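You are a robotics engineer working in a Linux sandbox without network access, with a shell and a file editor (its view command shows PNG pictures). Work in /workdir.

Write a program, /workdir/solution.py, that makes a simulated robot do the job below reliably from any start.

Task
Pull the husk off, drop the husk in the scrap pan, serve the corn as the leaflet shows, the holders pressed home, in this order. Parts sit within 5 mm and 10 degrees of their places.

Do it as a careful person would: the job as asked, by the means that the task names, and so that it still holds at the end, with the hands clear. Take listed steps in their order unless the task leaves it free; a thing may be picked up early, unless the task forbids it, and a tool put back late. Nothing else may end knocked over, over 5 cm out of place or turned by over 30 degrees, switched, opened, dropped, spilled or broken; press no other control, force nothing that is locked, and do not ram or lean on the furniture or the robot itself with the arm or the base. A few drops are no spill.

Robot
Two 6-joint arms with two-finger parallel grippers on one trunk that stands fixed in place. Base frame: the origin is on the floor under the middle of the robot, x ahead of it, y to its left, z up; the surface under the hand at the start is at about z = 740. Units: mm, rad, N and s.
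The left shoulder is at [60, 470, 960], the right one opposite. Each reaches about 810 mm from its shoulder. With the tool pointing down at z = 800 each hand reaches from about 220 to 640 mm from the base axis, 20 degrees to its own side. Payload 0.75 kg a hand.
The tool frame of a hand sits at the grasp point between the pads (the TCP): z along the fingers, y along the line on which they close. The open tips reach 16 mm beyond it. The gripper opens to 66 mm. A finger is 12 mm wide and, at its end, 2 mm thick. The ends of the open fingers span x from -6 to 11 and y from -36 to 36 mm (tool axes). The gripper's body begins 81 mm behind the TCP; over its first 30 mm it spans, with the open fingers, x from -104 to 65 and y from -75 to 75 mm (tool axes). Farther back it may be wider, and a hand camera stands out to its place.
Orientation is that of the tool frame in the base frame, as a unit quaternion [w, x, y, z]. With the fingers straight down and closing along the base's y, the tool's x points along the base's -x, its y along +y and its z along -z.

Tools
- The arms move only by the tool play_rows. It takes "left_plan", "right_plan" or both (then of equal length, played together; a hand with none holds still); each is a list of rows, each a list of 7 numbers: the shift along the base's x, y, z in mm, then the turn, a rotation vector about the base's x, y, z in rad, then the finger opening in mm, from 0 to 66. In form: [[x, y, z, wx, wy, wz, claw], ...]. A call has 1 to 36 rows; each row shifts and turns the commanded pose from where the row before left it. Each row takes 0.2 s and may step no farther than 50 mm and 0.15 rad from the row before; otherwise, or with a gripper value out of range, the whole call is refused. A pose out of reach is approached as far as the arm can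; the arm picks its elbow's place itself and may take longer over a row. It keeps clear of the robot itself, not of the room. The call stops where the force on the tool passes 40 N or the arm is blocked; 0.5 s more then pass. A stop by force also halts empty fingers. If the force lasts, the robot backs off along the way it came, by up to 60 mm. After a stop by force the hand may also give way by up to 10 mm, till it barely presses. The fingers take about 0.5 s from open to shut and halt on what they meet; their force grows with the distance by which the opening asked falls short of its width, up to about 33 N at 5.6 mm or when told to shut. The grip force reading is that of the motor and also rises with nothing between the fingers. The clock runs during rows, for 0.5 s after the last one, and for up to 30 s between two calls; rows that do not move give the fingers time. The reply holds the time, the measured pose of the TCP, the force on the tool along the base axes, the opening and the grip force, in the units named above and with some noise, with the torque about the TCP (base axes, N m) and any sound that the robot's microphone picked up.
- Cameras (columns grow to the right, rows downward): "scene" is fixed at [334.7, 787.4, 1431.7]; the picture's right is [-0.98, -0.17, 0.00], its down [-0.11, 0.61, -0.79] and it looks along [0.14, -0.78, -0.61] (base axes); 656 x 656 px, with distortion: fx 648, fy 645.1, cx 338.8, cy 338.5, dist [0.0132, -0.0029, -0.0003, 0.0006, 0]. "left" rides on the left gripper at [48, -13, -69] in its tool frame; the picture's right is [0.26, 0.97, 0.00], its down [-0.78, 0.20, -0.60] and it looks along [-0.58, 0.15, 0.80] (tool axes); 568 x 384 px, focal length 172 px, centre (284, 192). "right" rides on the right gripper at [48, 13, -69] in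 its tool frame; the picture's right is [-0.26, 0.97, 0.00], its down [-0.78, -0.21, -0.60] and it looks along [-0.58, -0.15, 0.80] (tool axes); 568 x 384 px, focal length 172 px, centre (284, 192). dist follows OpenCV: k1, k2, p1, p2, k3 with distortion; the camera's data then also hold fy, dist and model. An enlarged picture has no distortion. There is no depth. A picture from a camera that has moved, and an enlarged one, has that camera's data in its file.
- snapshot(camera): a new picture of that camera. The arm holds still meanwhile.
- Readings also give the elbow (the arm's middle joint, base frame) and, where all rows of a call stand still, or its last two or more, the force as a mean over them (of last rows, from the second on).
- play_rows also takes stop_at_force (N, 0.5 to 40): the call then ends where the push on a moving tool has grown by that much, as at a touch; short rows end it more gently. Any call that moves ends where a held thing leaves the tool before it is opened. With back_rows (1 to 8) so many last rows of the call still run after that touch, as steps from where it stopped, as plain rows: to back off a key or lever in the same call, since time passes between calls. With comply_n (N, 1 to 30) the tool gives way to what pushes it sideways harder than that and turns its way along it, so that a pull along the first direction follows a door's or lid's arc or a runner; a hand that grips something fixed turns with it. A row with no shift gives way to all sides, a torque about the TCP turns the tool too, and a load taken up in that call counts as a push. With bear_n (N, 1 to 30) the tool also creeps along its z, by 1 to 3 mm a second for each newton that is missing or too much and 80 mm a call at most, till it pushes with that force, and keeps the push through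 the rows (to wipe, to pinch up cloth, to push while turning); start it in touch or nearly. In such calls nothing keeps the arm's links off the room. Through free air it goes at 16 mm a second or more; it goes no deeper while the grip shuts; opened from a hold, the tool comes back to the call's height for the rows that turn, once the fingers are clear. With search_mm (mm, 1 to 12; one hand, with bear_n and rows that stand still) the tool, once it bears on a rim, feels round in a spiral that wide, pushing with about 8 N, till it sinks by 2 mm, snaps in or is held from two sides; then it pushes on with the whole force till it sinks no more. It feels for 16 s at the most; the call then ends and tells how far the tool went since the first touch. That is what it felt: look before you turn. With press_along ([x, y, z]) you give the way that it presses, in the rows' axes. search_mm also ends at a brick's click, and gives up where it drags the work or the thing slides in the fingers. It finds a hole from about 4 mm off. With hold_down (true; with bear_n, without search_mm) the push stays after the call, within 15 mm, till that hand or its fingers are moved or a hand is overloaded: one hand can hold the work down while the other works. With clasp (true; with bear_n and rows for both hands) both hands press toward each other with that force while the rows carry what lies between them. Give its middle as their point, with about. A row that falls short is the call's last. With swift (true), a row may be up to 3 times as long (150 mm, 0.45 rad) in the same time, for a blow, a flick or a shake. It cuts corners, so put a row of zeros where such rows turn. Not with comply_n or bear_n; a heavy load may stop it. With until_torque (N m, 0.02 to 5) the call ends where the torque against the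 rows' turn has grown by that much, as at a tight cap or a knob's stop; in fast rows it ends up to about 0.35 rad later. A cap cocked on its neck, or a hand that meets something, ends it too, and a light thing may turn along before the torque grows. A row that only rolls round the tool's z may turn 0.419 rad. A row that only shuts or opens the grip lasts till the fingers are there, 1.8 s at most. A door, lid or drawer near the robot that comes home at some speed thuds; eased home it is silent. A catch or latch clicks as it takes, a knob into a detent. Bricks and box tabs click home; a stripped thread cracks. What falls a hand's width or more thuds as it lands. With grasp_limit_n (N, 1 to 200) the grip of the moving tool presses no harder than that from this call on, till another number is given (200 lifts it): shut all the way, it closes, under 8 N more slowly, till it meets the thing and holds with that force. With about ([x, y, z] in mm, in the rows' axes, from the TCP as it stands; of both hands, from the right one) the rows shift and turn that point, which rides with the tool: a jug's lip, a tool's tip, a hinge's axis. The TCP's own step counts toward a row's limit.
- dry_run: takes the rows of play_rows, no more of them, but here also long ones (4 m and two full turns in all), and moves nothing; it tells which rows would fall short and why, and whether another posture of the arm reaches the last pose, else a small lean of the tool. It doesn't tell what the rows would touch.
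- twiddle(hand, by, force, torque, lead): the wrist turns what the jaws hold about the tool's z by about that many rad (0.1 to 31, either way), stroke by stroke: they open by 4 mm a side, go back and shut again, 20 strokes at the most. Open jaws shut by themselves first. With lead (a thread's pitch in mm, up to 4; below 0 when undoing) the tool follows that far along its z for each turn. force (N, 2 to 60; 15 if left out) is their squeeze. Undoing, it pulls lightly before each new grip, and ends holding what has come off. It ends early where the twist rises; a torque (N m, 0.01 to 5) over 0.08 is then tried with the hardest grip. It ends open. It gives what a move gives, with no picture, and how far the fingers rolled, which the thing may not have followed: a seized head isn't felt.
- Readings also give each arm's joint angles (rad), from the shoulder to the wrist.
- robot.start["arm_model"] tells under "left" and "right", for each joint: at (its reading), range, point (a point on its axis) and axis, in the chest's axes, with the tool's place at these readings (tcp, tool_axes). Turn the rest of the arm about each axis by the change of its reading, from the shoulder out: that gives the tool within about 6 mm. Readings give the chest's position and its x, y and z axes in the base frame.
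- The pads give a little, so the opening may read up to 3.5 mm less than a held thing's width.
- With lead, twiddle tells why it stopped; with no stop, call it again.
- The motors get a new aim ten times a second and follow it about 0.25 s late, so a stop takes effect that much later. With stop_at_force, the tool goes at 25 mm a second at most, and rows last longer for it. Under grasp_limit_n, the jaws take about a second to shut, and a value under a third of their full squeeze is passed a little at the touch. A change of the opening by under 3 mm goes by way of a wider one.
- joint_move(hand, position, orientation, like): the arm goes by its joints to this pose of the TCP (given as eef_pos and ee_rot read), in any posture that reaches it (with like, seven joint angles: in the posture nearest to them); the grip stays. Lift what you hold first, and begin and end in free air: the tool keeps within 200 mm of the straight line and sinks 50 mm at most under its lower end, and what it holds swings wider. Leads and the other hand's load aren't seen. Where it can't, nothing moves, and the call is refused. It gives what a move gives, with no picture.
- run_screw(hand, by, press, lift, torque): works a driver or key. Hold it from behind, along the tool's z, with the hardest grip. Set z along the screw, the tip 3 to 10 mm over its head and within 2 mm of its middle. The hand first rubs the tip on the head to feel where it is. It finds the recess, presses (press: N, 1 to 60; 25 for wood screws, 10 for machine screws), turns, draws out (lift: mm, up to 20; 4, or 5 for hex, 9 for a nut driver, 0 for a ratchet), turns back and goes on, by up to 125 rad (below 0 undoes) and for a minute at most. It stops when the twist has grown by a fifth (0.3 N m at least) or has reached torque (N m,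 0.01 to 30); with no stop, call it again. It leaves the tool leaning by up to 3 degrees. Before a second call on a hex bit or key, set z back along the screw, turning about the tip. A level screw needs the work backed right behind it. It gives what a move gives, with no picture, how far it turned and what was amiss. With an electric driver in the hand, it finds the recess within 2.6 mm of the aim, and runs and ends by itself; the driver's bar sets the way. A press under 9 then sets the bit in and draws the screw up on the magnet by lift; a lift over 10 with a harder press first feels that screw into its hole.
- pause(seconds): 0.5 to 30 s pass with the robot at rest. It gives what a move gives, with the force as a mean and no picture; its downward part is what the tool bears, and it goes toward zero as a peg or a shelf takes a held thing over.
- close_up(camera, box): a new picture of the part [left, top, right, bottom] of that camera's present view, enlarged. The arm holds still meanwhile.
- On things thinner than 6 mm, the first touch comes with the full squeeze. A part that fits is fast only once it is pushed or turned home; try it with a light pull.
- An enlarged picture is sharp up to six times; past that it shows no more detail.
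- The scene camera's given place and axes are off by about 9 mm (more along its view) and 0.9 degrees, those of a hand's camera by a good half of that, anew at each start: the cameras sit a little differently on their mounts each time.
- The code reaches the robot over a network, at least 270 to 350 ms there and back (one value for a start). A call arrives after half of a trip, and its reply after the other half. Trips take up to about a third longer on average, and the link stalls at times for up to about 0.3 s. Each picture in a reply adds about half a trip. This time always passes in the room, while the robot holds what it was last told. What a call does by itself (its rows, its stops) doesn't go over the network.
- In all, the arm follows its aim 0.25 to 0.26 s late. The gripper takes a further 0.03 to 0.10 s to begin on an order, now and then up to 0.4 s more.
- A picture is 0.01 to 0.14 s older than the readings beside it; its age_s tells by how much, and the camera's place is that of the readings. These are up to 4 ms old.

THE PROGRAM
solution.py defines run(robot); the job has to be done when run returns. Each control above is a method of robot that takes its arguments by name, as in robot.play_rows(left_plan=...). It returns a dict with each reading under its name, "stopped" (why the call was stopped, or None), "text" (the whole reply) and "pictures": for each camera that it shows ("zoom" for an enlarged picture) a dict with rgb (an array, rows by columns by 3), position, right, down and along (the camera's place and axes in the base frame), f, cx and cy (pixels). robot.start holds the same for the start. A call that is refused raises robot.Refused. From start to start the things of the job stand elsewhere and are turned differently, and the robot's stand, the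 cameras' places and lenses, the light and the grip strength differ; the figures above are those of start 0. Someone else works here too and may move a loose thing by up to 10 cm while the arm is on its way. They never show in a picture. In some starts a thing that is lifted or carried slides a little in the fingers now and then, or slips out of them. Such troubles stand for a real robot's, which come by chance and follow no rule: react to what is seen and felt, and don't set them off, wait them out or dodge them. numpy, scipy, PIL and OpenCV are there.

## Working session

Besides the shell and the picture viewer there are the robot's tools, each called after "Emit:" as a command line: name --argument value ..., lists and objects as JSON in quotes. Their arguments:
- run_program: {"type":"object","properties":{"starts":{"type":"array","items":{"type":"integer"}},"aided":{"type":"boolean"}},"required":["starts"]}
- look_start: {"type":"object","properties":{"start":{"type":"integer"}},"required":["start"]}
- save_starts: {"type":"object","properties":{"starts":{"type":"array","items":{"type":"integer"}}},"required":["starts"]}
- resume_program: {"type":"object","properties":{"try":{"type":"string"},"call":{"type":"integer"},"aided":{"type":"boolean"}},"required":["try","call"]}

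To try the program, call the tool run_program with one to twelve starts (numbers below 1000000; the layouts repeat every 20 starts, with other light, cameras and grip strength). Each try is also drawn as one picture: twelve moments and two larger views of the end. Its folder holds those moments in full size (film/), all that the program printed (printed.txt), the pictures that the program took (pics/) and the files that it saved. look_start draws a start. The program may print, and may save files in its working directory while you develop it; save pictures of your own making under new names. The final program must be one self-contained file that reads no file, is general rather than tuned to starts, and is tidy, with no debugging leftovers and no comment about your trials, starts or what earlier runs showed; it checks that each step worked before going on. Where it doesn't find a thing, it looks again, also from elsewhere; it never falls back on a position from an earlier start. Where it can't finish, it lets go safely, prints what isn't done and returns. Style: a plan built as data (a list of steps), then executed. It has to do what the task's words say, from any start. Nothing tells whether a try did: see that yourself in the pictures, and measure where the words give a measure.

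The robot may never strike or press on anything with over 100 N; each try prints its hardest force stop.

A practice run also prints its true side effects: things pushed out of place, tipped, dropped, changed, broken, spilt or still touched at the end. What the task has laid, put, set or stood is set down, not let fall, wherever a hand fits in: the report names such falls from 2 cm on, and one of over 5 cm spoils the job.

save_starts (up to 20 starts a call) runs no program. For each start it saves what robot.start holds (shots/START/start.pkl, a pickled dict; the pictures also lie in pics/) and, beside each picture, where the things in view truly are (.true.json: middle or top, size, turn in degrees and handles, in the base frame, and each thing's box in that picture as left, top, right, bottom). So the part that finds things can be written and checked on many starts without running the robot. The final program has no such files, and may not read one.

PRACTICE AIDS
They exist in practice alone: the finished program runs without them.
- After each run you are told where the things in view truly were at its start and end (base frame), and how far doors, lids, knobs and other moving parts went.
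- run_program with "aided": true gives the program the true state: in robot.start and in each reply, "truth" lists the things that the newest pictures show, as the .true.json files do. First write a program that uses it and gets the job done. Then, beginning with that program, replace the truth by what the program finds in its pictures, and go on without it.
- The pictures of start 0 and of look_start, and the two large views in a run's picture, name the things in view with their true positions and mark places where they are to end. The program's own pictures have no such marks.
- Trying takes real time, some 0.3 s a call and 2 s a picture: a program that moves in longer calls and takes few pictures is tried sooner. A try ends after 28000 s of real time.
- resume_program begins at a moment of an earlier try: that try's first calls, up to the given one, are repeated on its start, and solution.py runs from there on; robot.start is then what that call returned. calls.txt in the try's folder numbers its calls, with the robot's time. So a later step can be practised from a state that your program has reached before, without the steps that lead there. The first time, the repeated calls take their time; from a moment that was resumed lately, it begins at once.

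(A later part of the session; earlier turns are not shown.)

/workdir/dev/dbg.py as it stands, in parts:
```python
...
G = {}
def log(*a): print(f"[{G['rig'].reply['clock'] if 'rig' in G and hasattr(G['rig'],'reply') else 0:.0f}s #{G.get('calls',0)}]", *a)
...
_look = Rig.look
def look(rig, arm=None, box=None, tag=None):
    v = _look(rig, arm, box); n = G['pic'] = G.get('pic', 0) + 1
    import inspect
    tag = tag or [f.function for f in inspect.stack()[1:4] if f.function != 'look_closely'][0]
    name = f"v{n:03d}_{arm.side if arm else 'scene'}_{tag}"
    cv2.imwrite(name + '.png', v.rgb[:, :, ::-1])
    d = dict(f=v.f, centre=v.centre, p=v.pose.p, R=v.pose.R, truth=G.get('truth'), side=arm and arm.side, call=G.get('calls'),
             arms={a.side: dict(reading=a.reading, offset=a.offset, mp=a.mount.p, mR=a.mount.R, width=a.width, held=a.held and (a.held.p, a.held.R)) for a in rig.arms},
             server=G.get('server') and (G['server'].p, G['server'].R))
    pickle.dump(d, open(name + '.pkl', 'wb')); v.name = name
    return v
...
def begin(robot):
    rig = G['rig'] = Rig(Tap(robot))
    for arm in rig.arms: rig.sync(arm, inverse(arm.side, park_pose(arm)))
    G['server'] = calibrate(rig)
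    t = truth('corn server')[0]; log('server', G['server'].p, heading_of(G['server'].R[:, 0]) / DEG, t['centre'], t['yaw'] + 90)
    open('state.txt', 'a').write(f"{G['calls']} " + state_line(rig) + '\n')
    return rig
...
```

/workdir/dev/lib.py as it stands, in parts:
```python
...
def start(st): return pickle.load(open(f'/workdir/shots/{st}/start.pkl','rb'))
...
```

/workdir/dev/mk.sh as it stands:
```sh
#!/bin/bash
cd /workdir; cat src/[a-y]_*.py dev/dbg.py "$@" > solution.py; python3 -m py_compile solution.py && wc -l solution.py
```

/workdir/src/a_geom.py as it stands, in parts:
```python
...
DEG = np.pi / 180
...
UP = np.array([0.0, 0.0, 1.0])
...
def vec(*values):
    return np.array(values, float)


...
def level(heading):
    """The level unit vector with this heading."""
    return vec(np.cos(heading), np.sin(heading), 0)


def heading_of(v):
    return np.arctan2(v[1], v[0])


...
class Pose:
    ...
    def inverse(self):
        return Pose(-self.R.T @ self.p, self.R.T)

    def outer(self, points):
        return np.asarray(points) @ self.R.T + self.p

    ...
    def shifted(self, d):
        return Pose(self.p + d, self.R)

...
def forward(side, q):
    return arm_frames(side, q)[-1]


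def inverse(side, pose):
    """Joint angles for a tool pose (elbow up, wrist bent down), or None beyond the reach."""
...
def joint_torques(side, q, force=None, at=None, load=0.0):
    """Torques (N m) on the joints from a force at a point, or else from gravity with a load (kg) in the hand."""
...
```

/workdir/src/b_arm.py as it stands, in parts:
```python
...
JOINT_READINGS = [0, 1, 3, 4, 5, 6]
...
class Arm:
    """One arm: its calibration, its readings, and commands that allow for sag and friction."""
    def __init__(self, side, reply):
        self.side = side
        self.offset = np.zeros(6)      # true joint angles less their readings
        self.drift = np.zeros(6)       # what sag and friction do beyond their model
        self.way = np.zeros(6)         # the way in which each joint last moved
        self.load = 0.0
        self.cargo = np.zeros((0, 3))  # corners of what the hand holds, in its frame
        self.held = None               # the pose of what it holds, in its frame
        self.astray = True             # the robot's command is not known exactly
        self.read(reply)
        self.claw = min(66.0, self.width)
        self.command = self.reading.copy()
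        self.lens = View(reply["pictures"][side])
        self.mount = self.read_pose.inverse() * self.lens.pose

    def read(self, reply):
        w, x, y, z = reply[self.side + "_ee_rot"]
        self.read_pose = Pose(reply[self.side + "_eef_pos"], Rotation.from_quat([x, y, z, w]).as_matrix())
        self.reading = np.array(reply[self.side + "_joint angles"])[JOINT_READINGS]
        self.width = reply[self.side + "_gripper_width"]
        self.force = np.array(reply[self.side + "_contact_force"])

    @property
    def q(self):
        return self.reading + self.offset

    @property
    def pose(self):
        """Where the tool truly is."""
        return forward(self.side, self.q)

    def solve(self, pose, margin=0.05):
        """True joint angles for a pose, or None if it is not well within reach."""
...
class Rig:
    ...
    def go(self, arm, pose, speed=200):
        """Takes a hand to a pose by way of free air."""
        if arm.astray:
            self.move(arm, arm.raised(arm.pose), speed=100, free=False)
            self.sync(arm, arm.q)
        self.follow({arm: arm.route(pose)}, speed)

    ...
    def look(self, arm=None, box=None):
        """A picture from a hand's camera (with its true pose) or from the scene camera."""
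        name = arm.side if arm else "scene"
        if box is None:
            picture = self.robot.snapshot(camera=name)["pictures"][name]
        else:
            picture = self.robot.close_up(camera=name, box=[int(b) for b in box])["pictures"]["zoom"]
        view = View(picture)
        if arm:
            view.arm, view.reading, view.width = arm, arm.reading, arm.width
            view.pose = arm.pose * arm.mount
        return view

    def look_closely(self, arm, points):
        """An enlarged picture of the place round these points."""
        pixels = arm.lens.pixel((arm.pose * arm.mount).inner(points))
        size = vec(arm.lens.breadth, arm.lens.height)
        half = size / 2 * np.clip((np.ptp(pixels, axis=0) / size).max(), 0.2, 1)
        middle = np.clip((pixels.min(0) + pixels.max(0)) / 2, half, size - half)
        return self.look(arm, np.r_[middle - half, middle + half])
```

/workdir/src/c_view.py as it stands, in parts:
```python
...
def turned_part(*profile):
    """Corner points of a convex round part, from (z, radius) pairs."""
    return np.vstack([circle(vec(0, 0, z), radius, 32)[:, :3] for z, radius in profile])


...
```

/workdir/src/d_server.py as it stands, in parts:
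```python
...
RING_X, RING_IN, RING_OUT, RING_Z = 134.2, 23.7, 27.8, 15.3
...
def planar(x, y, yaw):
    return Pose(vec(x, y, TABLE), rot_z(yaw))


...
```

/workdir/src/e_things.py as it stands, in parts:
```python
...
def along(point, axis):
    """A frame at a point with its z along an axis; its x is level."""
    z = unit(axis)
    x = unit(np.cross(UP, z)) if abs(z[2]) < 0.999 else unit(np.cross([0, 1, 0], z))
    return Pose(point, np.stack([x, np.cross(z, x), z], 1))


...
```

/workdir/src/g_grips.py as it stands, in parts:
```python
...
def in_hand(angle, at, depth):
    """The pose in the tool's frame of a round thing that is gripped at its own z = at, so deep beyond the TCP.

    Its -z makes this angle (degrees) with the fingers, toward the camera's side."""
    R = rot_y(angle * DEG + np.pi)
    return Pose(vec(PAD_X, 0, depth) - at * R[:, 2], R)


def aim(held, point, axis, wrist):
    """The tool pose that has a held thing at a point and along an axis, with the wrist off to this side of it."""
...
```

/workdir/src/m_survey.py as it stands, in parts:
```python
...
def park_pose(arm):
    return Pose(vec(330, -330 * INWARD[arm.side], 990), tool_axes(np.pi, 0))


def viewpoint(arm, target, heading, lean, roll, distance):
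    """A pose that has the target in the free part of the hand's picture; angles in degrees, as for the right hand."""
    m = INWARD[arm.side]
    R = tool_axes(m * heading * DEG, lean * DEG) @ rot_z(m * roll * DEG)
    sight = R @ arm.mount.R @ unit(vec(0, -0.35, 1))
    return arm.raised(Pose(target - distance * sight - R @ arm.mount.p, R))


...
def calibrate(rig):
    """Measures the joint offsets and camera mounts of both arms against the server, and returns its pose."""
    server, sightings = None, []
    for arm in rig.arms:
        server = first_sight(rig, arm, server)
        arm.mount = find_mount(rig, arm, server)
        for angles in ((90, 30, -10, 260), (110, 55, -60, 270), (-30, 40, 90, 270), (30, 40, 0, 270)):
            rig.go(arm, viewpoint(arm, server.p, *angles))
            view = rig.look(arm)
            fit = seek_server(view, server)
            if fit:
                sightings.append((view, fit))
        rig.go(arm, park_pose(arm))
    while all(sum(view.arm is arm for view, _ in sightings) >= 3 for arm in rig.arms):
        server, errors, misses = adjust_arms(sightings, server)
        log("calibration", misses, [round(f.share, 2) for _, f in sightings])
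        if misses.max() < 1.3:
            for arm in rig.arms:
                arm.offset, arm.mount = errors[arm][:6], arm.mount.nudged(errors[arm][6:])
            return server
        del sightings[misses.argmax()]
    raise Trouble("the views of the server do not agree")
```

View /workdir/dev/m1.png

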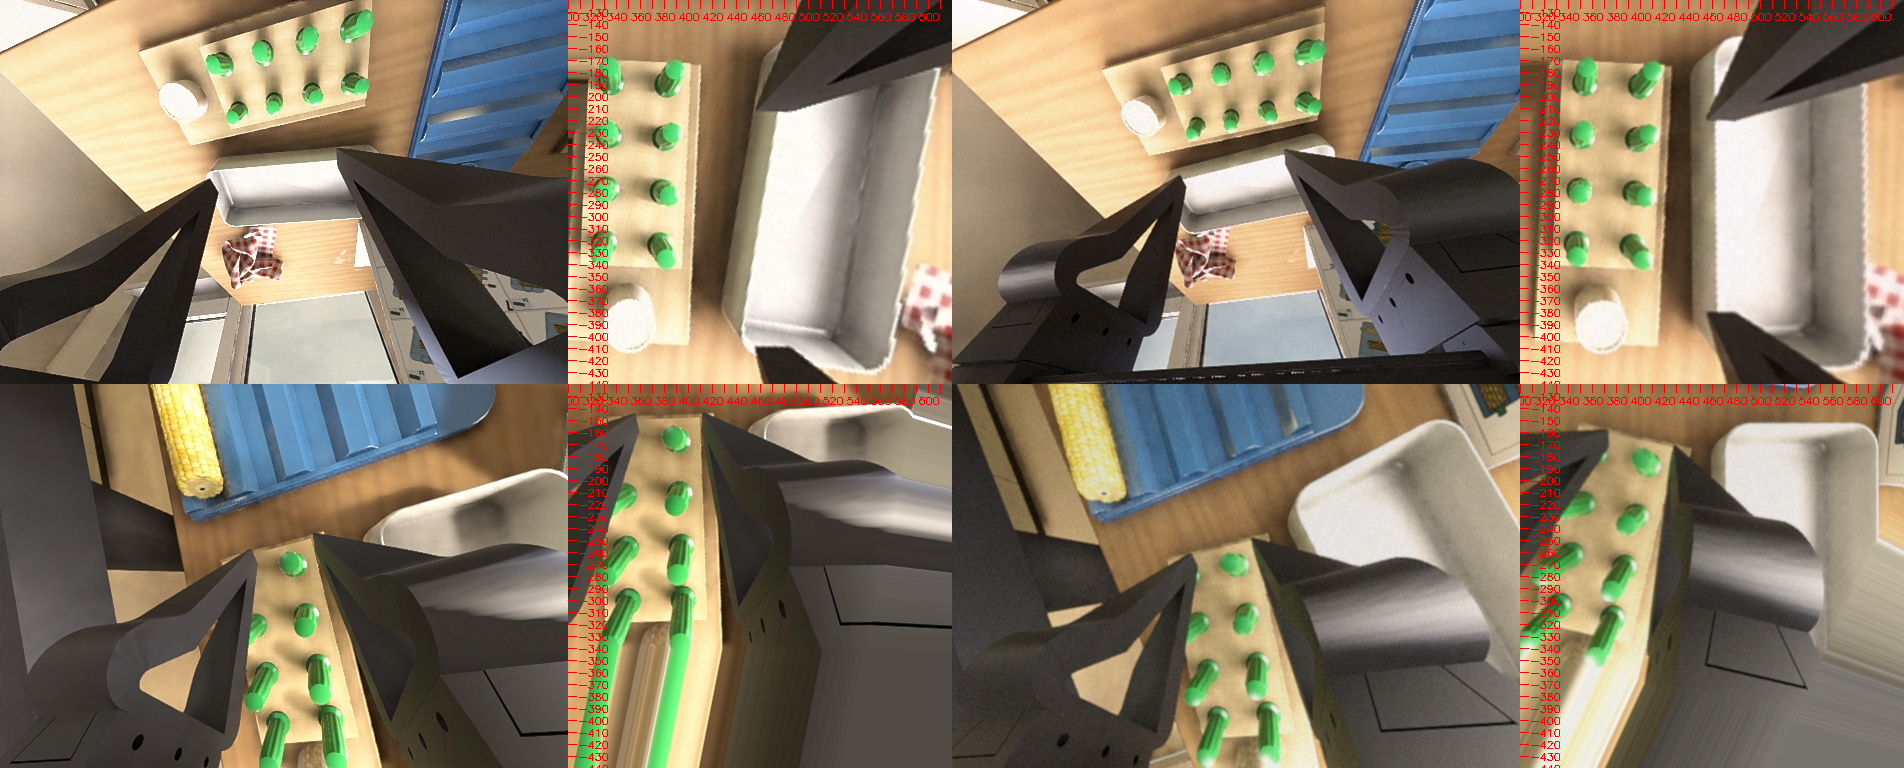

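```bash
cd /workdir; cat > dev/x9.py <<'EOF'
def axis_of(t):
    d = level(t['yaw'] * DEG); return d if d[1] > 0 else -d
def run(robot):
    rig = begin(robot); L, Rr = rig.arms; server = G['server']; T0 = robot.start['truth']
    ts = [t for t in T0 if t['name'] == 'corn server'][0]; M = server * planar(*ts['centre'][:2], (ts['yaw'] + 90) * DEG).inverse()
    pickle.dump((M.p, M.R, T0), open('map.pkl', 'wb'))
    rig.go(Rr, viewpoint(Rr, vec(370, -280, 780), 180, 12, 0, 240)); rig.look(Rr, tag='block')
    rig.go(Rr, viewpoint(Rr, vec(520, -280, 780), 180, 8, 0, 290)); rig.look(Rr, tag='pan')
    rig.go(Rr, viewpoint(Rr, vec(450, -290, 780), 90, 12, 0, 380)); rig.look(Rr, tag='both')
    c = [t for t in T0 if t['name'] == 'butter crock']
    if c:
        c = M.outer(c[0]['centre']); P = aim(in_hand(-38, 8, 6), c, UP, -level(70 * DEG)); rig.go(Rr, P.shifted(45 * UP)); rig.look(Rr, tag='crock'); rig.look_closely(Rr, along(c, UP).outer(turned_part((-18, 35), (18, 35))))
    ring = server.outer([RING_X, 0, 30]); P = aim(in_hand(-38, 8, 6), ring, UP, -level(45 * DEG)).shifted(30 * UP - 50 * level(45 * DEG))
    rig.go(Rr, P); rig.look(Rr, tag='ring'); rig.go(Rr, park_pose(Rr))
    rig.go(L, viewpoint(L, vec(440, 290, 770), 90, 12, 0, 370)); rig.look(L, tag='board')
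    cobs = sorted([t for t in T0 if t['name'] == 'trimmed cob'], key=lambda t: t['centre'][0])
    for cob, at in ((cobs[0], 30), (cobs[-1], 0)):
        g = aim(in_hand(60, at, 7), M.outer(cob['centre']), axis_of(cob), UP); rig.go(L, g.shifted(70 * UP)); rig.look(L, tag='near%d' % at)
    print('done')
EOF
sed -i 's/        log("calibration", misses, \[round(f.share, 2) for _, f in sightings\])/        log("calibration", misses.max().round(2), min(round(float(f.share), 2) for _, f in sightings), len(misses))/' src/m_survey.py
python3 - <<'EOF'
p='/workdir/src/b_arm.py'; s=open(p).read()
s=s.replace('''        self.reading = np.array(reply[self.side + "_joint angles"])[JOINT_READINGS]
''','''        self.reading = refined(self.side, np.array(reply[self.side + "_joint angles"])[JOINT_READINGS], self.read_pose.p)
''')
open(p,'w').write(s)
EOF
cd dev; python3 - <<'EOF'
from lib import *
for side in ('left','right'):
    d=np.array([forward(side,np.array(start(st)[side+'_joint angles'])[JOINT_READINGS]).p-start(st)[side+'_eef_pos'] for st in range(20)]); print(d.mean(0),d.std(0))
print([start(st)['chest position'] for st in range(5)]); print(repr(start(0)['pictures']['left']['right'][0]))
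EOF
```

```text
[-0.12 -0.11  0.05] [0.34 0.27 0.29]
[ 0.01 -0.11  0.09] [0.26 0.17 0.3 ]
[[0.0, 0.1, 960.2], [0.1, 0.1, 959.9], [0.1, 0.1, 960.0], [0.1, -0.1, 959.9], [0.1, -0.1, 960.0]]
np.float64(-0.253)
```

```bash
cd /workdir; python3 - <<'EOF'
p='/workdir/src/b_arm.py'; s=open(p).read()
s=s.replace('''        self.reading = refined(self.side, np.array(reply[self.side + "_joint angles"])[JOINT_READINGS], self.read_pose.p)
''','''        self.reading = np.array(reply[self.side + "_joint angles"])[JOINT_READINGS]
        self.refine(np.zeros(3), self.read_pose.p)
''')
s=s.replace('''    @property
    def q(self):''','''    def refine(self, point, place):
        """Improves the coarse joint readings by the finer one of where a point of the tool is."""
        at = forward(self.side, self.reading).outer(point)
        J = 1000 * np.array([joint_torques(self.side, self.reading, way, at) for way in np.eye(3)])
        self.reading = self.reading + J.T @ np.linalg.solve(J @ J.T + 150 ** 2 * np.eye(3), place - at)

    @property
    def q(self):''')
s=s.replace('''        self.mount = self.read_pose.inverse() * self.lens.pose
''','''        self.mount = self.given_mount = self.read_pose.inverse() * self.lens.pose
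''')
s=s.replace('''            view.arm, view.reading''','''            arm.refine(arm.given_mount.p, view.pose.p)
            view.arm, view.reading''')
open(p,'w').write(s)
EOF
cd dev; python3 - <<'EOF'
from lib import *
for side in ('left','right'):
    d=np.array([Arm(side,start(st)).mount.p for st in range(20)]); print(d.mean(0),d.std(0))
EOF
```

```text
[ 47.8  -12.7  -69.78] [0.69 0.55 0.74]
[ 47.55  12.63 -69.29] [0.83 0.51 0.96]
```

```bash
cd /workdir; python3 - <<'EOF'
p='/workdir/dev/dbg.py'; s=open(p).read()
s=s.replace("    v = _look(rig, arm, box); n =","    p0 = arm and arm.pose.p; v = _look(rig, arm, box); G.setdefault('creep', []).append(np.linalg.norm(arm.pose.p - p0) if arm else 0); n =")
s=s.replace("log('server', G['server'].p, heading_of(G['server'].R[:, 0]) / DEG, t['centre'], t['yaw'] + 90)","log('server off', G['server'].p[:2] - t['centre'][:2], round(heading_of(G['server'].R[:, 0]) / DEG - t['yaw'] - 90, 1))")
open(p,'w').write(s)
EOF
sed -i "s/    print('done')/    print('creep', np.percentile(G['creep'], [50, 100]))/" dev/x9.py; dev/mk.sh dev/x9.py
```

```text
974 solution.py
```

Emit:
run_program --starts '[24,25,27,29,31,32,33,34]' --aided true

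```text
start 24: the program ran to its end; ended at 110 s after 46 calls; force stops 0; side effects: none; picture: runs/016_start24/film.png
truly, at the start (base frame, mm): husk middle [326.0, 312.0, 778.0], turned -88.0 degrees; scrap pan inside top [521.0, -291.0, 744.0], turned 94.0 degrees; corn server middle [441.0, -19.0, 749.0], turned -82.0 degrees; trimmed cob middle [330.0, 245.0, 778.0], turned 94.0 degrees; trimmed cob middle [406.0, 258.0, 774.0], turned -92.0 degrees; trimmed cob middle [483.0, 262.0, 774.0], turned -92.0 degrees; trimmed cob middle [560.0, 266.0, 774.0], turned -93.0 degrees; butter crock middle [365.0, -388.0, 770.0], turned -90.0 degrees; corn holder middle [341.0, -185.0, 786.0], turned -90.0 degrees; corn holder middle [341.0, -231.0, 786.0], turned -90.0 degrees; corn holder middle [341.0, -277.0, 786.0], turned -90.0 degrees; corn holder middle [341.0, -323.0, 786.0], turned -90.0 degrees; corn holder middle [389.0, -185.0, 786.0], turned -90.0 degrees; corn holder middle [389.0, -231.0, 786.0], turned -90.0 degrees; corn holder middle [389.0, -277.0, 786.0], turned -90.0 degrees; corn holder middle [389.0, -323.0, 786.0], turned -90.0 degrees
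truly, at the end (base frame, mm): husk middle [326.0, 312.0, 778.0], turned -88.0 degrees; scrap pan inside top [521.0, -291.0, 744.0], turned 94.0 degrees; corn server middle [441.0, -19.0, 749.0], turned -82.0 degrees; trimmed cob middle [330.0, 245.0, 778.0], turned 94.0 degrees; trimmed cob middle [406.0, 258.0, 774.0], turned -92.0 degrees; trimmed cob middle [483.0, 262.0, 774.0], turned -92.0 degrees; trimmed cob middle [560.0, 266.0, 774.0], turned -93.0 degrees; butter crock middle [365.0, -388.0, 770.0], turned -90.0 degrees; corn holder middle [341.0, -185.0, 786.0], turned -90.0 degrees; corn holder middle [341.0, -231.0, 786.0], turned -90.0 degrees; corn holder middle [341.0, -277.0, 786.0], turned -90.0 degrees; corn holder middle [341.0, -323.0, 786.0], turned -90.0 degrees; corn holder middle [389.0, -185.0, 786.0], turned -90.0 degrees; corn holder middle [389.0, -231.0, 786.0], turned -90.0 degrees; corn holder middle [389.0, -277.0, 786.0], turned -90.0 degrees; corn holder middle [389.0, -323.0, 786.0], turned -90.0 degrees
[74s #28] calibration 0.43 0.63 8
[74s #28] server off [-1.3  -0.01] 0.4
creep [0.68 1.56]

start 25: the program crashed; ended at 86 s after 37 calls; force stops 0; side effects: none; picture: runs/016_start25/film.png
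truly, at the start (base frame, mm): husk middle [330.0, 315.0, 778.0], turned -91.0 degrees; scrap pan inside top [529.0, -263.0, 744.0], turned 87.0 degrees; corn server middle [441.0, 15.0, 749.0], turned -81.0 degrees; trimmed cob middle [330.0, 248.0, 778.0], turned 91.0 degrees; trimmed cob middle [407.0, 257.0, 774.0], turned -95.0 degrees; trimmed cob middle [484.0, 257.0, 774.0], turned -95.0 degrees; trimmed cob middle [561.0, 257.0, 774.0], turned -96.0 degrees; butter crock middle [376.0, -374.0, 770.0], turned -86.0 degrees; corn holder middle [338.0, -173.0, 786.0], turned -86.0 degrees; corn holder middle [341.0, -219.0, 786.0], turned -86.0 degrees; corn holder middle [344.0, -264.0, 786.0], turned -86.0 degrees; corn holder middle [347.0, -310.0, 786.0], turned -86.0 degrees; corn holder middle [386.0, -170.0, 786.0], turned -86.0 degrees; corn holder middle [389.0, -215.0, 786.0], turned -86.0 degrees; corn holder middle [392.0, -261.0, 786.0], turned -86.0 degrees; corn holder middle [395.0, -307.0, 786.0], turned -86.0 degrees
truly, at the end (base frame, mm): husk middle [330.0, 315.0, 778.0], turned -91.0 degrees; scrap pan inside top [529.0, -263.0, 744.0], turned 87.0 degrees; corn server middle [441.0, 15.0, 749.0], turned -81.0 degrees; trimmed cob middle [330.0, 248.0, 778.0], turned 91.0 degrees; trimmed cob middle [407.0, 257.0, 774.0], turned -95.0 degrees; trimmed cob middle [484.0, 257.0, 774.0], turned -95.0 degrees; trimmed cob middle [561.0, 257.0, 774.0], turned -96.0 degrees; butter crock middle [376.0, -374.0, 770.0], turned -86.0 degrees; corn holder middle [338.0, -173.0, 786.0], turned -86.0 degrees; corn holder middle [341.0, -219.0, 786.0], turned -86.0 degrees; corn holder middle [344.0, -264.0, 786.0], turned -86.0 degrees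; corn holder middle [347.0, -310.0, 786.0], turned -86.0 degrees; corn holder middle [386.0, -170.0, 786.0], turned -86.0 degrees; corn holder middle [389.0, -215.0, 786.0], turned -86.0 degrees; corn holder middle [392.0, -261.0, 786.0], turned -86.0 degrees; corn holder middle [395.0, -307.0, 786.0], turned -86.0 degrees
[72s #28] calibration 0.68 0.61 8
[72s #28] server off [-0.74 -0.4 ] 0.1
Traceback (most recent call last):
  File "solution.py", line 969, in run
    rig.go(Rr, P); rig.look(Rr, tag='ring'); rig.go(Rr, park_pose(Rr))
    ~~~~~~^^^^^^^
  File "solution.py", line 346, in go
    self.follow({arm: arm.route(pose)}, speed)
                      ~~~~~~~~~^^^^^^
  File "solution.py", line 240, in route
    raise Trouble(f"the {self.side} hand cannot reach {pose.p.round()}")
<run_path>.Trouble: the right hand cannot reach [533.  -4. 811.]

start 27: the program crashed; ended at 86 s after 37 calls; force stops 0; side effects: none; picture: runs/016_start27/film.png
truly, at the start (base frame, mm): husk middle [330.0, 315.0, 778.0], turned -91.0 degrees; scrap pan inside top [528.0, -280.0, 744.0], turned 89.0 degrees; corn server middle [451.0, 12.0, 749.0], turned -75.0 degrees; trimmed cob middle [330.0, 248.0, 778.0], turned 91.0 degrees; trimmed cob middle [407.0, 257.0, 774.0], turned -95.0 degrees; trimmed cob middle [484.0, 257.0, 774.0], turned -95.0 degrees; trimmed cob middle [561.0, 257.0, 774.0], turned -96.0 degrees; butter crock middle [352.0, -391.0, 770.0], turned -94.0 degrees; corn holder middle [344.0, -187.0, 786.0], turned -94.0 degrees; corn holder middle [341.0, -233.0, 786.0], turned -94.0 degrees; corn holder middle [337.0, -279.0, 786.0], turned -94.0 degrees; corn holder middle [334.0, -325.0, 786.0], turned -94.0 degrees;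 corn holder middle [392.0, -191.0, 786.0], turned -94.0 degrees; corn holder middle [389.0, -237.0, 786.0], turned -94.0 degrees; corn holder middle [385.0, -283.0, 786.0], turned -94.0 degrees; corn holder middle [381.0, -328.0, 786.0], turned -94.0 degrees
truly, at the end (base frame, mm): husk middle [330.0, 315.0, 778.0], turned -91.0 degrees; scrap pan inside top [528.0, -280.0, 744.0], turned 89.0 degrees; corn server middle [451.0, 12.0, 749.0], turned -75.0 degrees; trimmed cob middle [330.0, 248.0, 778.0], turned 91.0 degrees; trimmed cob middle [407.0, 257.0, 774.0], turned -95.0 degrees; trimmed cob middle [484.0, 257.0, 774.0], turned -95.0 degrees; trimmed cob middle [561.0, 257.0, 774.0], turned -96.0 degrees; butter crock middle [352.0, -391.0, 770.0], turned -94.0 degrees; corn holder middle [344.0, -187.0, 786.0], turned -94.0 degrees; corn holder middle [341.0, -233.0, 786.0], turned -94.0 degrees; corn holder middle [337.0, -279.0, 786.0], turned -94.0 degrees; corn holder middle [334.0, -325.0, 786.0], turned -94.0 degrees; corn holder middle [392.0, -191.0, 786.0], turned -94.0 degrees; corn holder middle [389.0, -237.0, 786.0], turned -94.0 degrees; corn holder middle [385.0, -283.0, 786.0], turned -94.0 degrees; corn holder middle [381.0, -328.0, 786.0], turned -94.0 degrees
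[72s #28] calibration 0.81 0.57 8
[72s #28] server off [ 1.29 -1.16] -0.3
Traceback (most recent call last):
  File "solution.py", line 969, in run
    rig.go(Rr, P); rig.look(Rr, tag='ring'); rig.go(Rr, park_pose(Rr))
    ~~~~~~^^^^^^^
  File "solution.py", line 346, in go
    self.follow({arm: arm.route(pose)}, speed)
                      ~~~~~~~~~^^^^^^
  File "solution.py", line 240, in route
    raise Trouble(f"the {self.side} hand cannot reach {pose.p.round()}")
<run_path>.Trouble: the right hand cannot reach [543.   5. 811.]

start 29: the program ran to its end; ended at 107 s after 46 calls; force stops 0; side effects: none; picture: runs/016_start29/film.png
truly, at the start (base frame, mm): husk middle [332.0, 333.0, 778.0], turned -93.0 degrees; scrap pan inside top [525.0, -280.0, 744.0], turned 96.0 degrees; corn server middle [460.0, -1.0, 749.0], turned -95.0 degrees; trimmed cob middle [330.0, 266.0, 778.0], turned 89.0 degrees; trimmed cob middle [408.0, 273.0, 774.0], turned -97.0 degrees; trimmed cob middle [485.0, 270.0, 774.0], turned -97.0 degrees; trimmed cob middle [562.0, 268.0, 774.0], turned -97.0 degrees; butter crock middle [365.0, -388.0, 770.0], turned -90.0 degrees; corn holder middle [341.0, -185.0, 786.0], turned -90.0 degrees; corn holder middle [341.0, -231.0, 786.0], turned -90.0 degrees; corn holder middle [341.0, -277.0, 786.0], turned -90.0 degrees; corn holder middle [341.0, -323.0, 786.0], turned -90.0 degrees; corn holder middle [389.0, -185.0, 786.0], turned -90.0 degrees; corn holder middle [389.0, -231.0, 786.0], turned -90.0 degrees; corn holder middle [389.0, -277.0, 786.0], turned -90.0 degrees; corn holder middle [389.0, -323.0, 786.0], turned -90.0 degrees
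truly, at the end (base frame, mm): husk middle [332.0, 333.0, 778.0], turned -93.0 degrees; scrap pan inside top [525.0, -280.0, 744.0], turned 96.0 degrees; corn server middle [460.0, -1.0, 749.0], turned -95.0 degrees; trimmed cob middle [330.0, 266.0, 778.0], turned 89.0 degrees; trimmed cob middle [408.0, 273.0, 774.0], turned -97.0 degrees; trimmed cob middle [485.0, 270.0, 774.0], turned -97.0 degrees; trimmed cob middle [562.0, 268.0, 774.0], turned -97.0 degrees; butter crock middle [365.0, -388.0, 770.0], turned -90.0 degrees; corn holder middle [341.0, -185.0, 786.0], turned -90.0 degrees; corn holder middle [341.0, -231.0, 786.0], turned -90.0 degrees; corn holder middle [341.0, -277.0, 786.0], turned -90.0 degrees; corn holder middle [341.0, -323.0, 786.0], turned -90.0 degrees; corn holder middle [389.0, -185.0, 786.0], turned -90.0 degrees; corn holder middle [389.0, -231.0, 786.0], turned -90.0 degrees; corn holder middle [389.0, -277.0, 786.0], turned -90.0 degrees; corn holder middle [389.0, -323.0, 786.0], turned -90.0 degrees
[71s #28] calibration 0.51 0.58 8
[71s #28] server off [ 4.12 -3.66] -0.0
creep [0.63 1.4 ]

start 31: the program ran to its end; ended at 106 s after 46 calls; force stops 0; side effects: none; picture: runs/016_start31/film.png
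truly, at the start (base frame, mm): husk middle [340.0, 366.0, 778.0], turned -100.0 degrees; scrap pan inside top [530.0, -290.0, 744.0], turned 90.0 degrees; corn server middle [448.0, -32.0, 749.0], turned -88.0 degrees; trimmed cob middle [329.0, 300.0, 778.0], turned 82.0 degrees; trimmed cob middle [406.0, 297.0, 774.0], turned -105.0 degrees; trimmed cob middle [482.0, 284.0, 774.0], turned -105.0 degrees; trimmed cob middle [559.0, 272.0, 774.0], turned -105.0 degrees; butter crock middle [374.0, -389.0, 770.0], turned -87.0 degrees; corn holder middle [341.0, -187.0, 786.0], turned -87.0 degrees; corn holder middle [343.0, -233.0, 786.0], turned -87.0 degrees; corn holder middle [345.0, -279.0, 786.0], turned -87.0 degrees; corn holder middle [347.0, -325.0, 786.0], turned -87.0 degrees; corn holder middle [389.0, -185.0, 786.0], turned -87.0 degrees; corn holder middle [391.0, -231.0, 786.0], turned -87.0 degrees; corn holder middle [393.0, -277.0, 786.0], turned -87.0 degrees; corn holder middle [395.0, -323.0, 786.0], turned -87.0 degrees
truly, at the end (base frame, mm): husk middle [340.0, 366.0, 778.0], turned -100.0 degrees; scrap pan inside top [530.0, -290.0, 744.0], turned 90.0 degrees; corn server middle [448.0, -32.0, 749.0], turned -88.0 degrees; trimmed cob middle [329.0, 300.0, 778.0], turned 82.0 degrees; trimmed cob middle [406.0, 297.0, 774.0], turned -105.0 degrees; trimmed cob middle [482.0, 284.0, 774.0], turned -105.0 degrees; trimmed cob middle [559.0, 272.0, 774.0], turned -105.0 degrees; butter crock middle [374.0, -389.0, 770.0], turned -87.0 degrees; corn holder middle [341.0, -187.0, 786.0], turned -87.0 degrees; corn holder middle [343.0, -233.0, 786.0], turned -87.0 degrees; corn holder middle [345.0, -279.0, 786.0], turned -87.0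 degrees; corn holder middle [347.0, -325.0, 786.0], turned -87.0 degrees; corn holder middle [389.0, -185.0, 786.0], turned -87.0 degrees; corn holder middle [391.0, -231.0, 786.0], turned -87.0 degrees; corn holder middle [393.0, -277.0, 786.0], turned -87.0 degrees; corn holder middle [395.0, -323.0, 786.0], turned -87.0 degrees
[71s #28] calibration 0.48 0.6 8
[71s #28] server off [-1.27 -5.09] -1.5
creep [0.58 1.08]

start 32: the program ran to its end; ended at 111 s after 46 calls; force stops 0; side effects: none; picture: runs/016_start32/film.png
truly, at the start (base frame, mm): husk middle [330.0, 315.0, 778.0], turned -91.0 degrees; scrap pan inside top [529.0, -264.0, 744.0], turned 92.0 degrees; corn server middle [455.0, 15.0, 749.0], turned -86.0 degrees; trimmed cob middle [330.0, 248.0, 778.0], turned 91.0 degrees; trimmed cob middle [407.0, 257.0, 774.0], turned -95.0 degrees; trimmed cob middle [484.0, 257.0, 774.0], turned -95.0 degrees; trimmed cob middle [561.0, 257.0, 774.0], turned -96.0 degrees; butter crock middle [366.0, -378.0, 770.0], turned -95.0 degrees; corn holder middle [361.0, -174.0, 786.0], turned -95.0 degrees; corn holder middle [356.0, -219.0, 786.0], turned -95.0 degrees; corn holder middle [352.0, -265.0, 786.0], turned -95.0 degrees; corn holder middle [348.0, -311.0, 786.0], turned -95.0 degrees; corn holder middle [408.0, -178.0, 786.0], turned -95.0 degrees; corn holder middle [404.0, -224.0, 786.0], turned -95.0 degrees; corn holder middle [400.0, -270.0, 786.0], turned -95.0 degrees; corn holder middle [396.0, -315.0, 786.0], turned -95.0 degrees
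truly, at the end (base frame, mm): husk middle [330.0, 315.0, 778.0], turned -91.0 degrees; scrap pan inside top [529.0, -264.0, 744.0], turned 92.0 degrees; corn server middle [455.0, 15.0, 749.0], turned -86.0 degrees; trimmed cob middle [330.0, 248.0, 778.0], turned 91.0 degrees; trimmed cob middle [407.0, 257.0, 774.0], turned -95.0 degrees; trimmed cob middle [484.0, 257.0, 774.0], turned -95.0 degrees; trimmed cob middle [561.0, 257.0, 774.0], turned -96.0 degrees; butter crock middle [366.0, -378.0, 770.0], turned -95.0 degrees; corn holder middle [361.0, -174.0, 786.0], turned -95.0 degrees; corn holder middle [356.0, -219.0, 786.0], turned -95.0 degrees; corn holder middle [352.0, -265.0, 786.0], turned -95.0 degrees; corn holder middle [348.0, -311.0, 786.0], turned -95.0 degrees; corn holder middle [408.0, -178.0, 786.0], turned -95.0 degrees; corn holder middle [404.0, -224.0, 786.0], turned -95.0 degrees; corn holder middle [400.0, -270.0, 786.0], turned -95.0 degrees; corn holder middle [396.0, -315.0, 786.0], turned -95.0 degrees
[73s #28] calibration 1.05 0.53 8
[73s #28] server off [-2.02  0.52] -0.1
creep [1.05 2.09]

start 33: the program ran to its end; ended at 108 s after 46 calls; force stops 0; side effects: none; picture: runs/016_start33/film.png
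truly, at the start (base frame, mm): husk middle [330.0, 315.0, 778.0], turned -91.0 degrees; scrap pan inside top [504.0, -280.0, 744.0], turned 91.0 degrees; corn server middle [447.0, -18.0, 749.0], turned -92.0 degrees; trimmed cob middle [330.0, 248.0, 778.0], turned 91.0 degrees; trimmed cob middle [407.0, 257.0, 774.0], turned -95.0 degrees; trimmed cob middle [484.0, 257.0, 774.0], turned -95.0 degrees; trimmed cob middle [561.0, 257.0, 774.0], turned -96.0 degrees; butter crock middle [361.0, -374.0, 770.0], turned -90.0 degrees; corn holder middle [337.0, -171.0, 786.0], turned -90.0 degrees; corn holder middle [337.0, -217.0, 786.0], turned -90.0 degrees; corn holder middle [337.0, -263.0, 786.0], turned -90.0 degrees; corn holder middle [337.0, -309.0, 786.0], turned -90.0 degrees; corn holder middle [385.0, -171.0, 786.0], turned -90.0 degrees; corn holder middle [385.0, -217.0, 786.0], turned -90.0 degrees; corn holder middle [385.0, -263.0, 786.0], turned -90.0 degrees; corn holder middle [385.0, -309.0, 786.0], turned -90.0 degrees
truly, at the end (base frame, mm): husk middle [330.0, 315.0, 778.0], turned -91.0 degrees; scrap pan inside top [504.0, -280.0, 744.0], turned 91.0 degrees; corn server middle [447.0, -18.0, 749.0], turned -92.0 degrees; trimmed cob middle [330.0, 248.0, 778.0], turned 91.0 degrees; trimmed cob middle [407.0, 257.0, 774.0], turned -95.0 degrees; trimmed cob middle [484.0, 257.0, 774.0], turned -95.0 degrees; trimmed cob middle [561.0, 257.0, 774.0], turned -96.0 degrees; butter crock middle [337.0, -355.0, 770.0], turned -89.0 degrees; corn holder middle [337.0, -171.0, 786.0], turned -90.0 degrees; corn holder middle [337.0, -217.0, 786.0], turned -90.0 degrees; corn holder middle [337.0, -263.0, 786.0], turned -90.0 degrees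; corn holder middle [337.0, -309.0, 786.0], turned -90.0 degrees; corn holder middle [385.0, -171.0, 786.0], turned -90.0 degrees; corn holder middle [385.0, -217.0, 786.0], turned -90.0 degrees; corn holder middle [385.0, -263.0, 786.0], turned -90.0 degrees; corn holder middle [385.0, -309.0, 786.0], turned -90.0 degrees
[72s #28] calibration 0.74 0.54 8
[72s #28] server off [ 0.31 -2.42] 0.0
creep [0.71 1.46]

start 34: the program ran to its end; ended at 107 s after 46 calls; force stops 0; side effects: none; picture: runs/016_start34/film.png
truly, at the start (base frame, mm): husk middle [330.0, 315.0, 778.0], turned -91.0 degrees; scrap pan inside top [521.0, -287.0, 744.0], turned 93.0 degrees; corn server middle [448.0, -13.0, 749.0], turned -91.0 degrees; trimmed cob middle [330.0, 248.0, 778.0], turned 91.0 degrees; trimmed cob middle [407.0, 257.0, 774.0], turned -95.0 degrees; trimmed cob middle [484.0, 257.0, 774.0], turned -95.0 degrees; trimmed cob middle [561.0, 257.0, 774.0], turned -96.0 degrees; butter crock middle [358.0, -384.0, 770.0], turned -93.0 degrees; corn holder middle [346.0, -180.0, 786.0], turned -93.0 degrees; corn holder middle [343.0, -226.0, 786.0], turned -93.0 degrees; corn holder middle [341.0, -272.0, 786.0], turned -93.0 degrees; corn holder middle [338.0, -318.0, 786.0], turned -93.0 degrees; corn holder middle [394.0, -183.0, 786.0], turned -93.0 degrees; corn holder middle [391.0, -228.0, 786.0], turned -93.0 degrees; corn holder middle [388.0, -274.0, 786.0], turned -93.0 degrees; corn holder middle [386.0, -320.0, 786.0], turned -93.0 degrees
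truly, at the end (base frame, mm): husk middle [330.0, 315.0, 778.0], turned -91.0 degrees; scrap pan inside top [521.0, -287.0, 744.0], turned 93.0 degrees; corn server middle [448.0, -13.0, 749.0], turned -91.0 degrees; trimmed cob middle [330.0, 248.0, 778.0], turned 91.0 degrees; trimmed cob middle [407.0, 257.0, 774.0], turned -95.0 degrees; trimmed cob middle [484.0, 257.0, 774.0], turned -95.0 degrees; trimmed cob middle [561.0, 257.0, 774.0], turned -96.0 degrees; butter crock middle [358.0, -384.0, 770.0], turned -93.0 degrees; corn holder middle [346.0, -180.0, 786.0], turned -93.0 degrees; corn holder middle [343.0, -226.0, 786.0], turned -93.0 degrees; corn holder middle [341.0, -272.0, 786.0], turned -93.0 degrees; corn holder middle [338.0, -318.0, 786.0], turned -93.0 degrees; corn holder middle [394.0, -183.0, 786.0], turned -93.0 degrees; corn holder middle [391.0, -228.0, 786.0], turned -93.0 degrees; corn holder middle [388.0, -274.0, 786.0], turned -93.0 degrees; corn holder middle [386.0, -320.0, 786.0], turned -93.0 degrees
[72s #28] calibration 0.61 0.63 8
[72s #28] server off [-8.45 -2.94] 0.3
creep [0.8  1.17]
```

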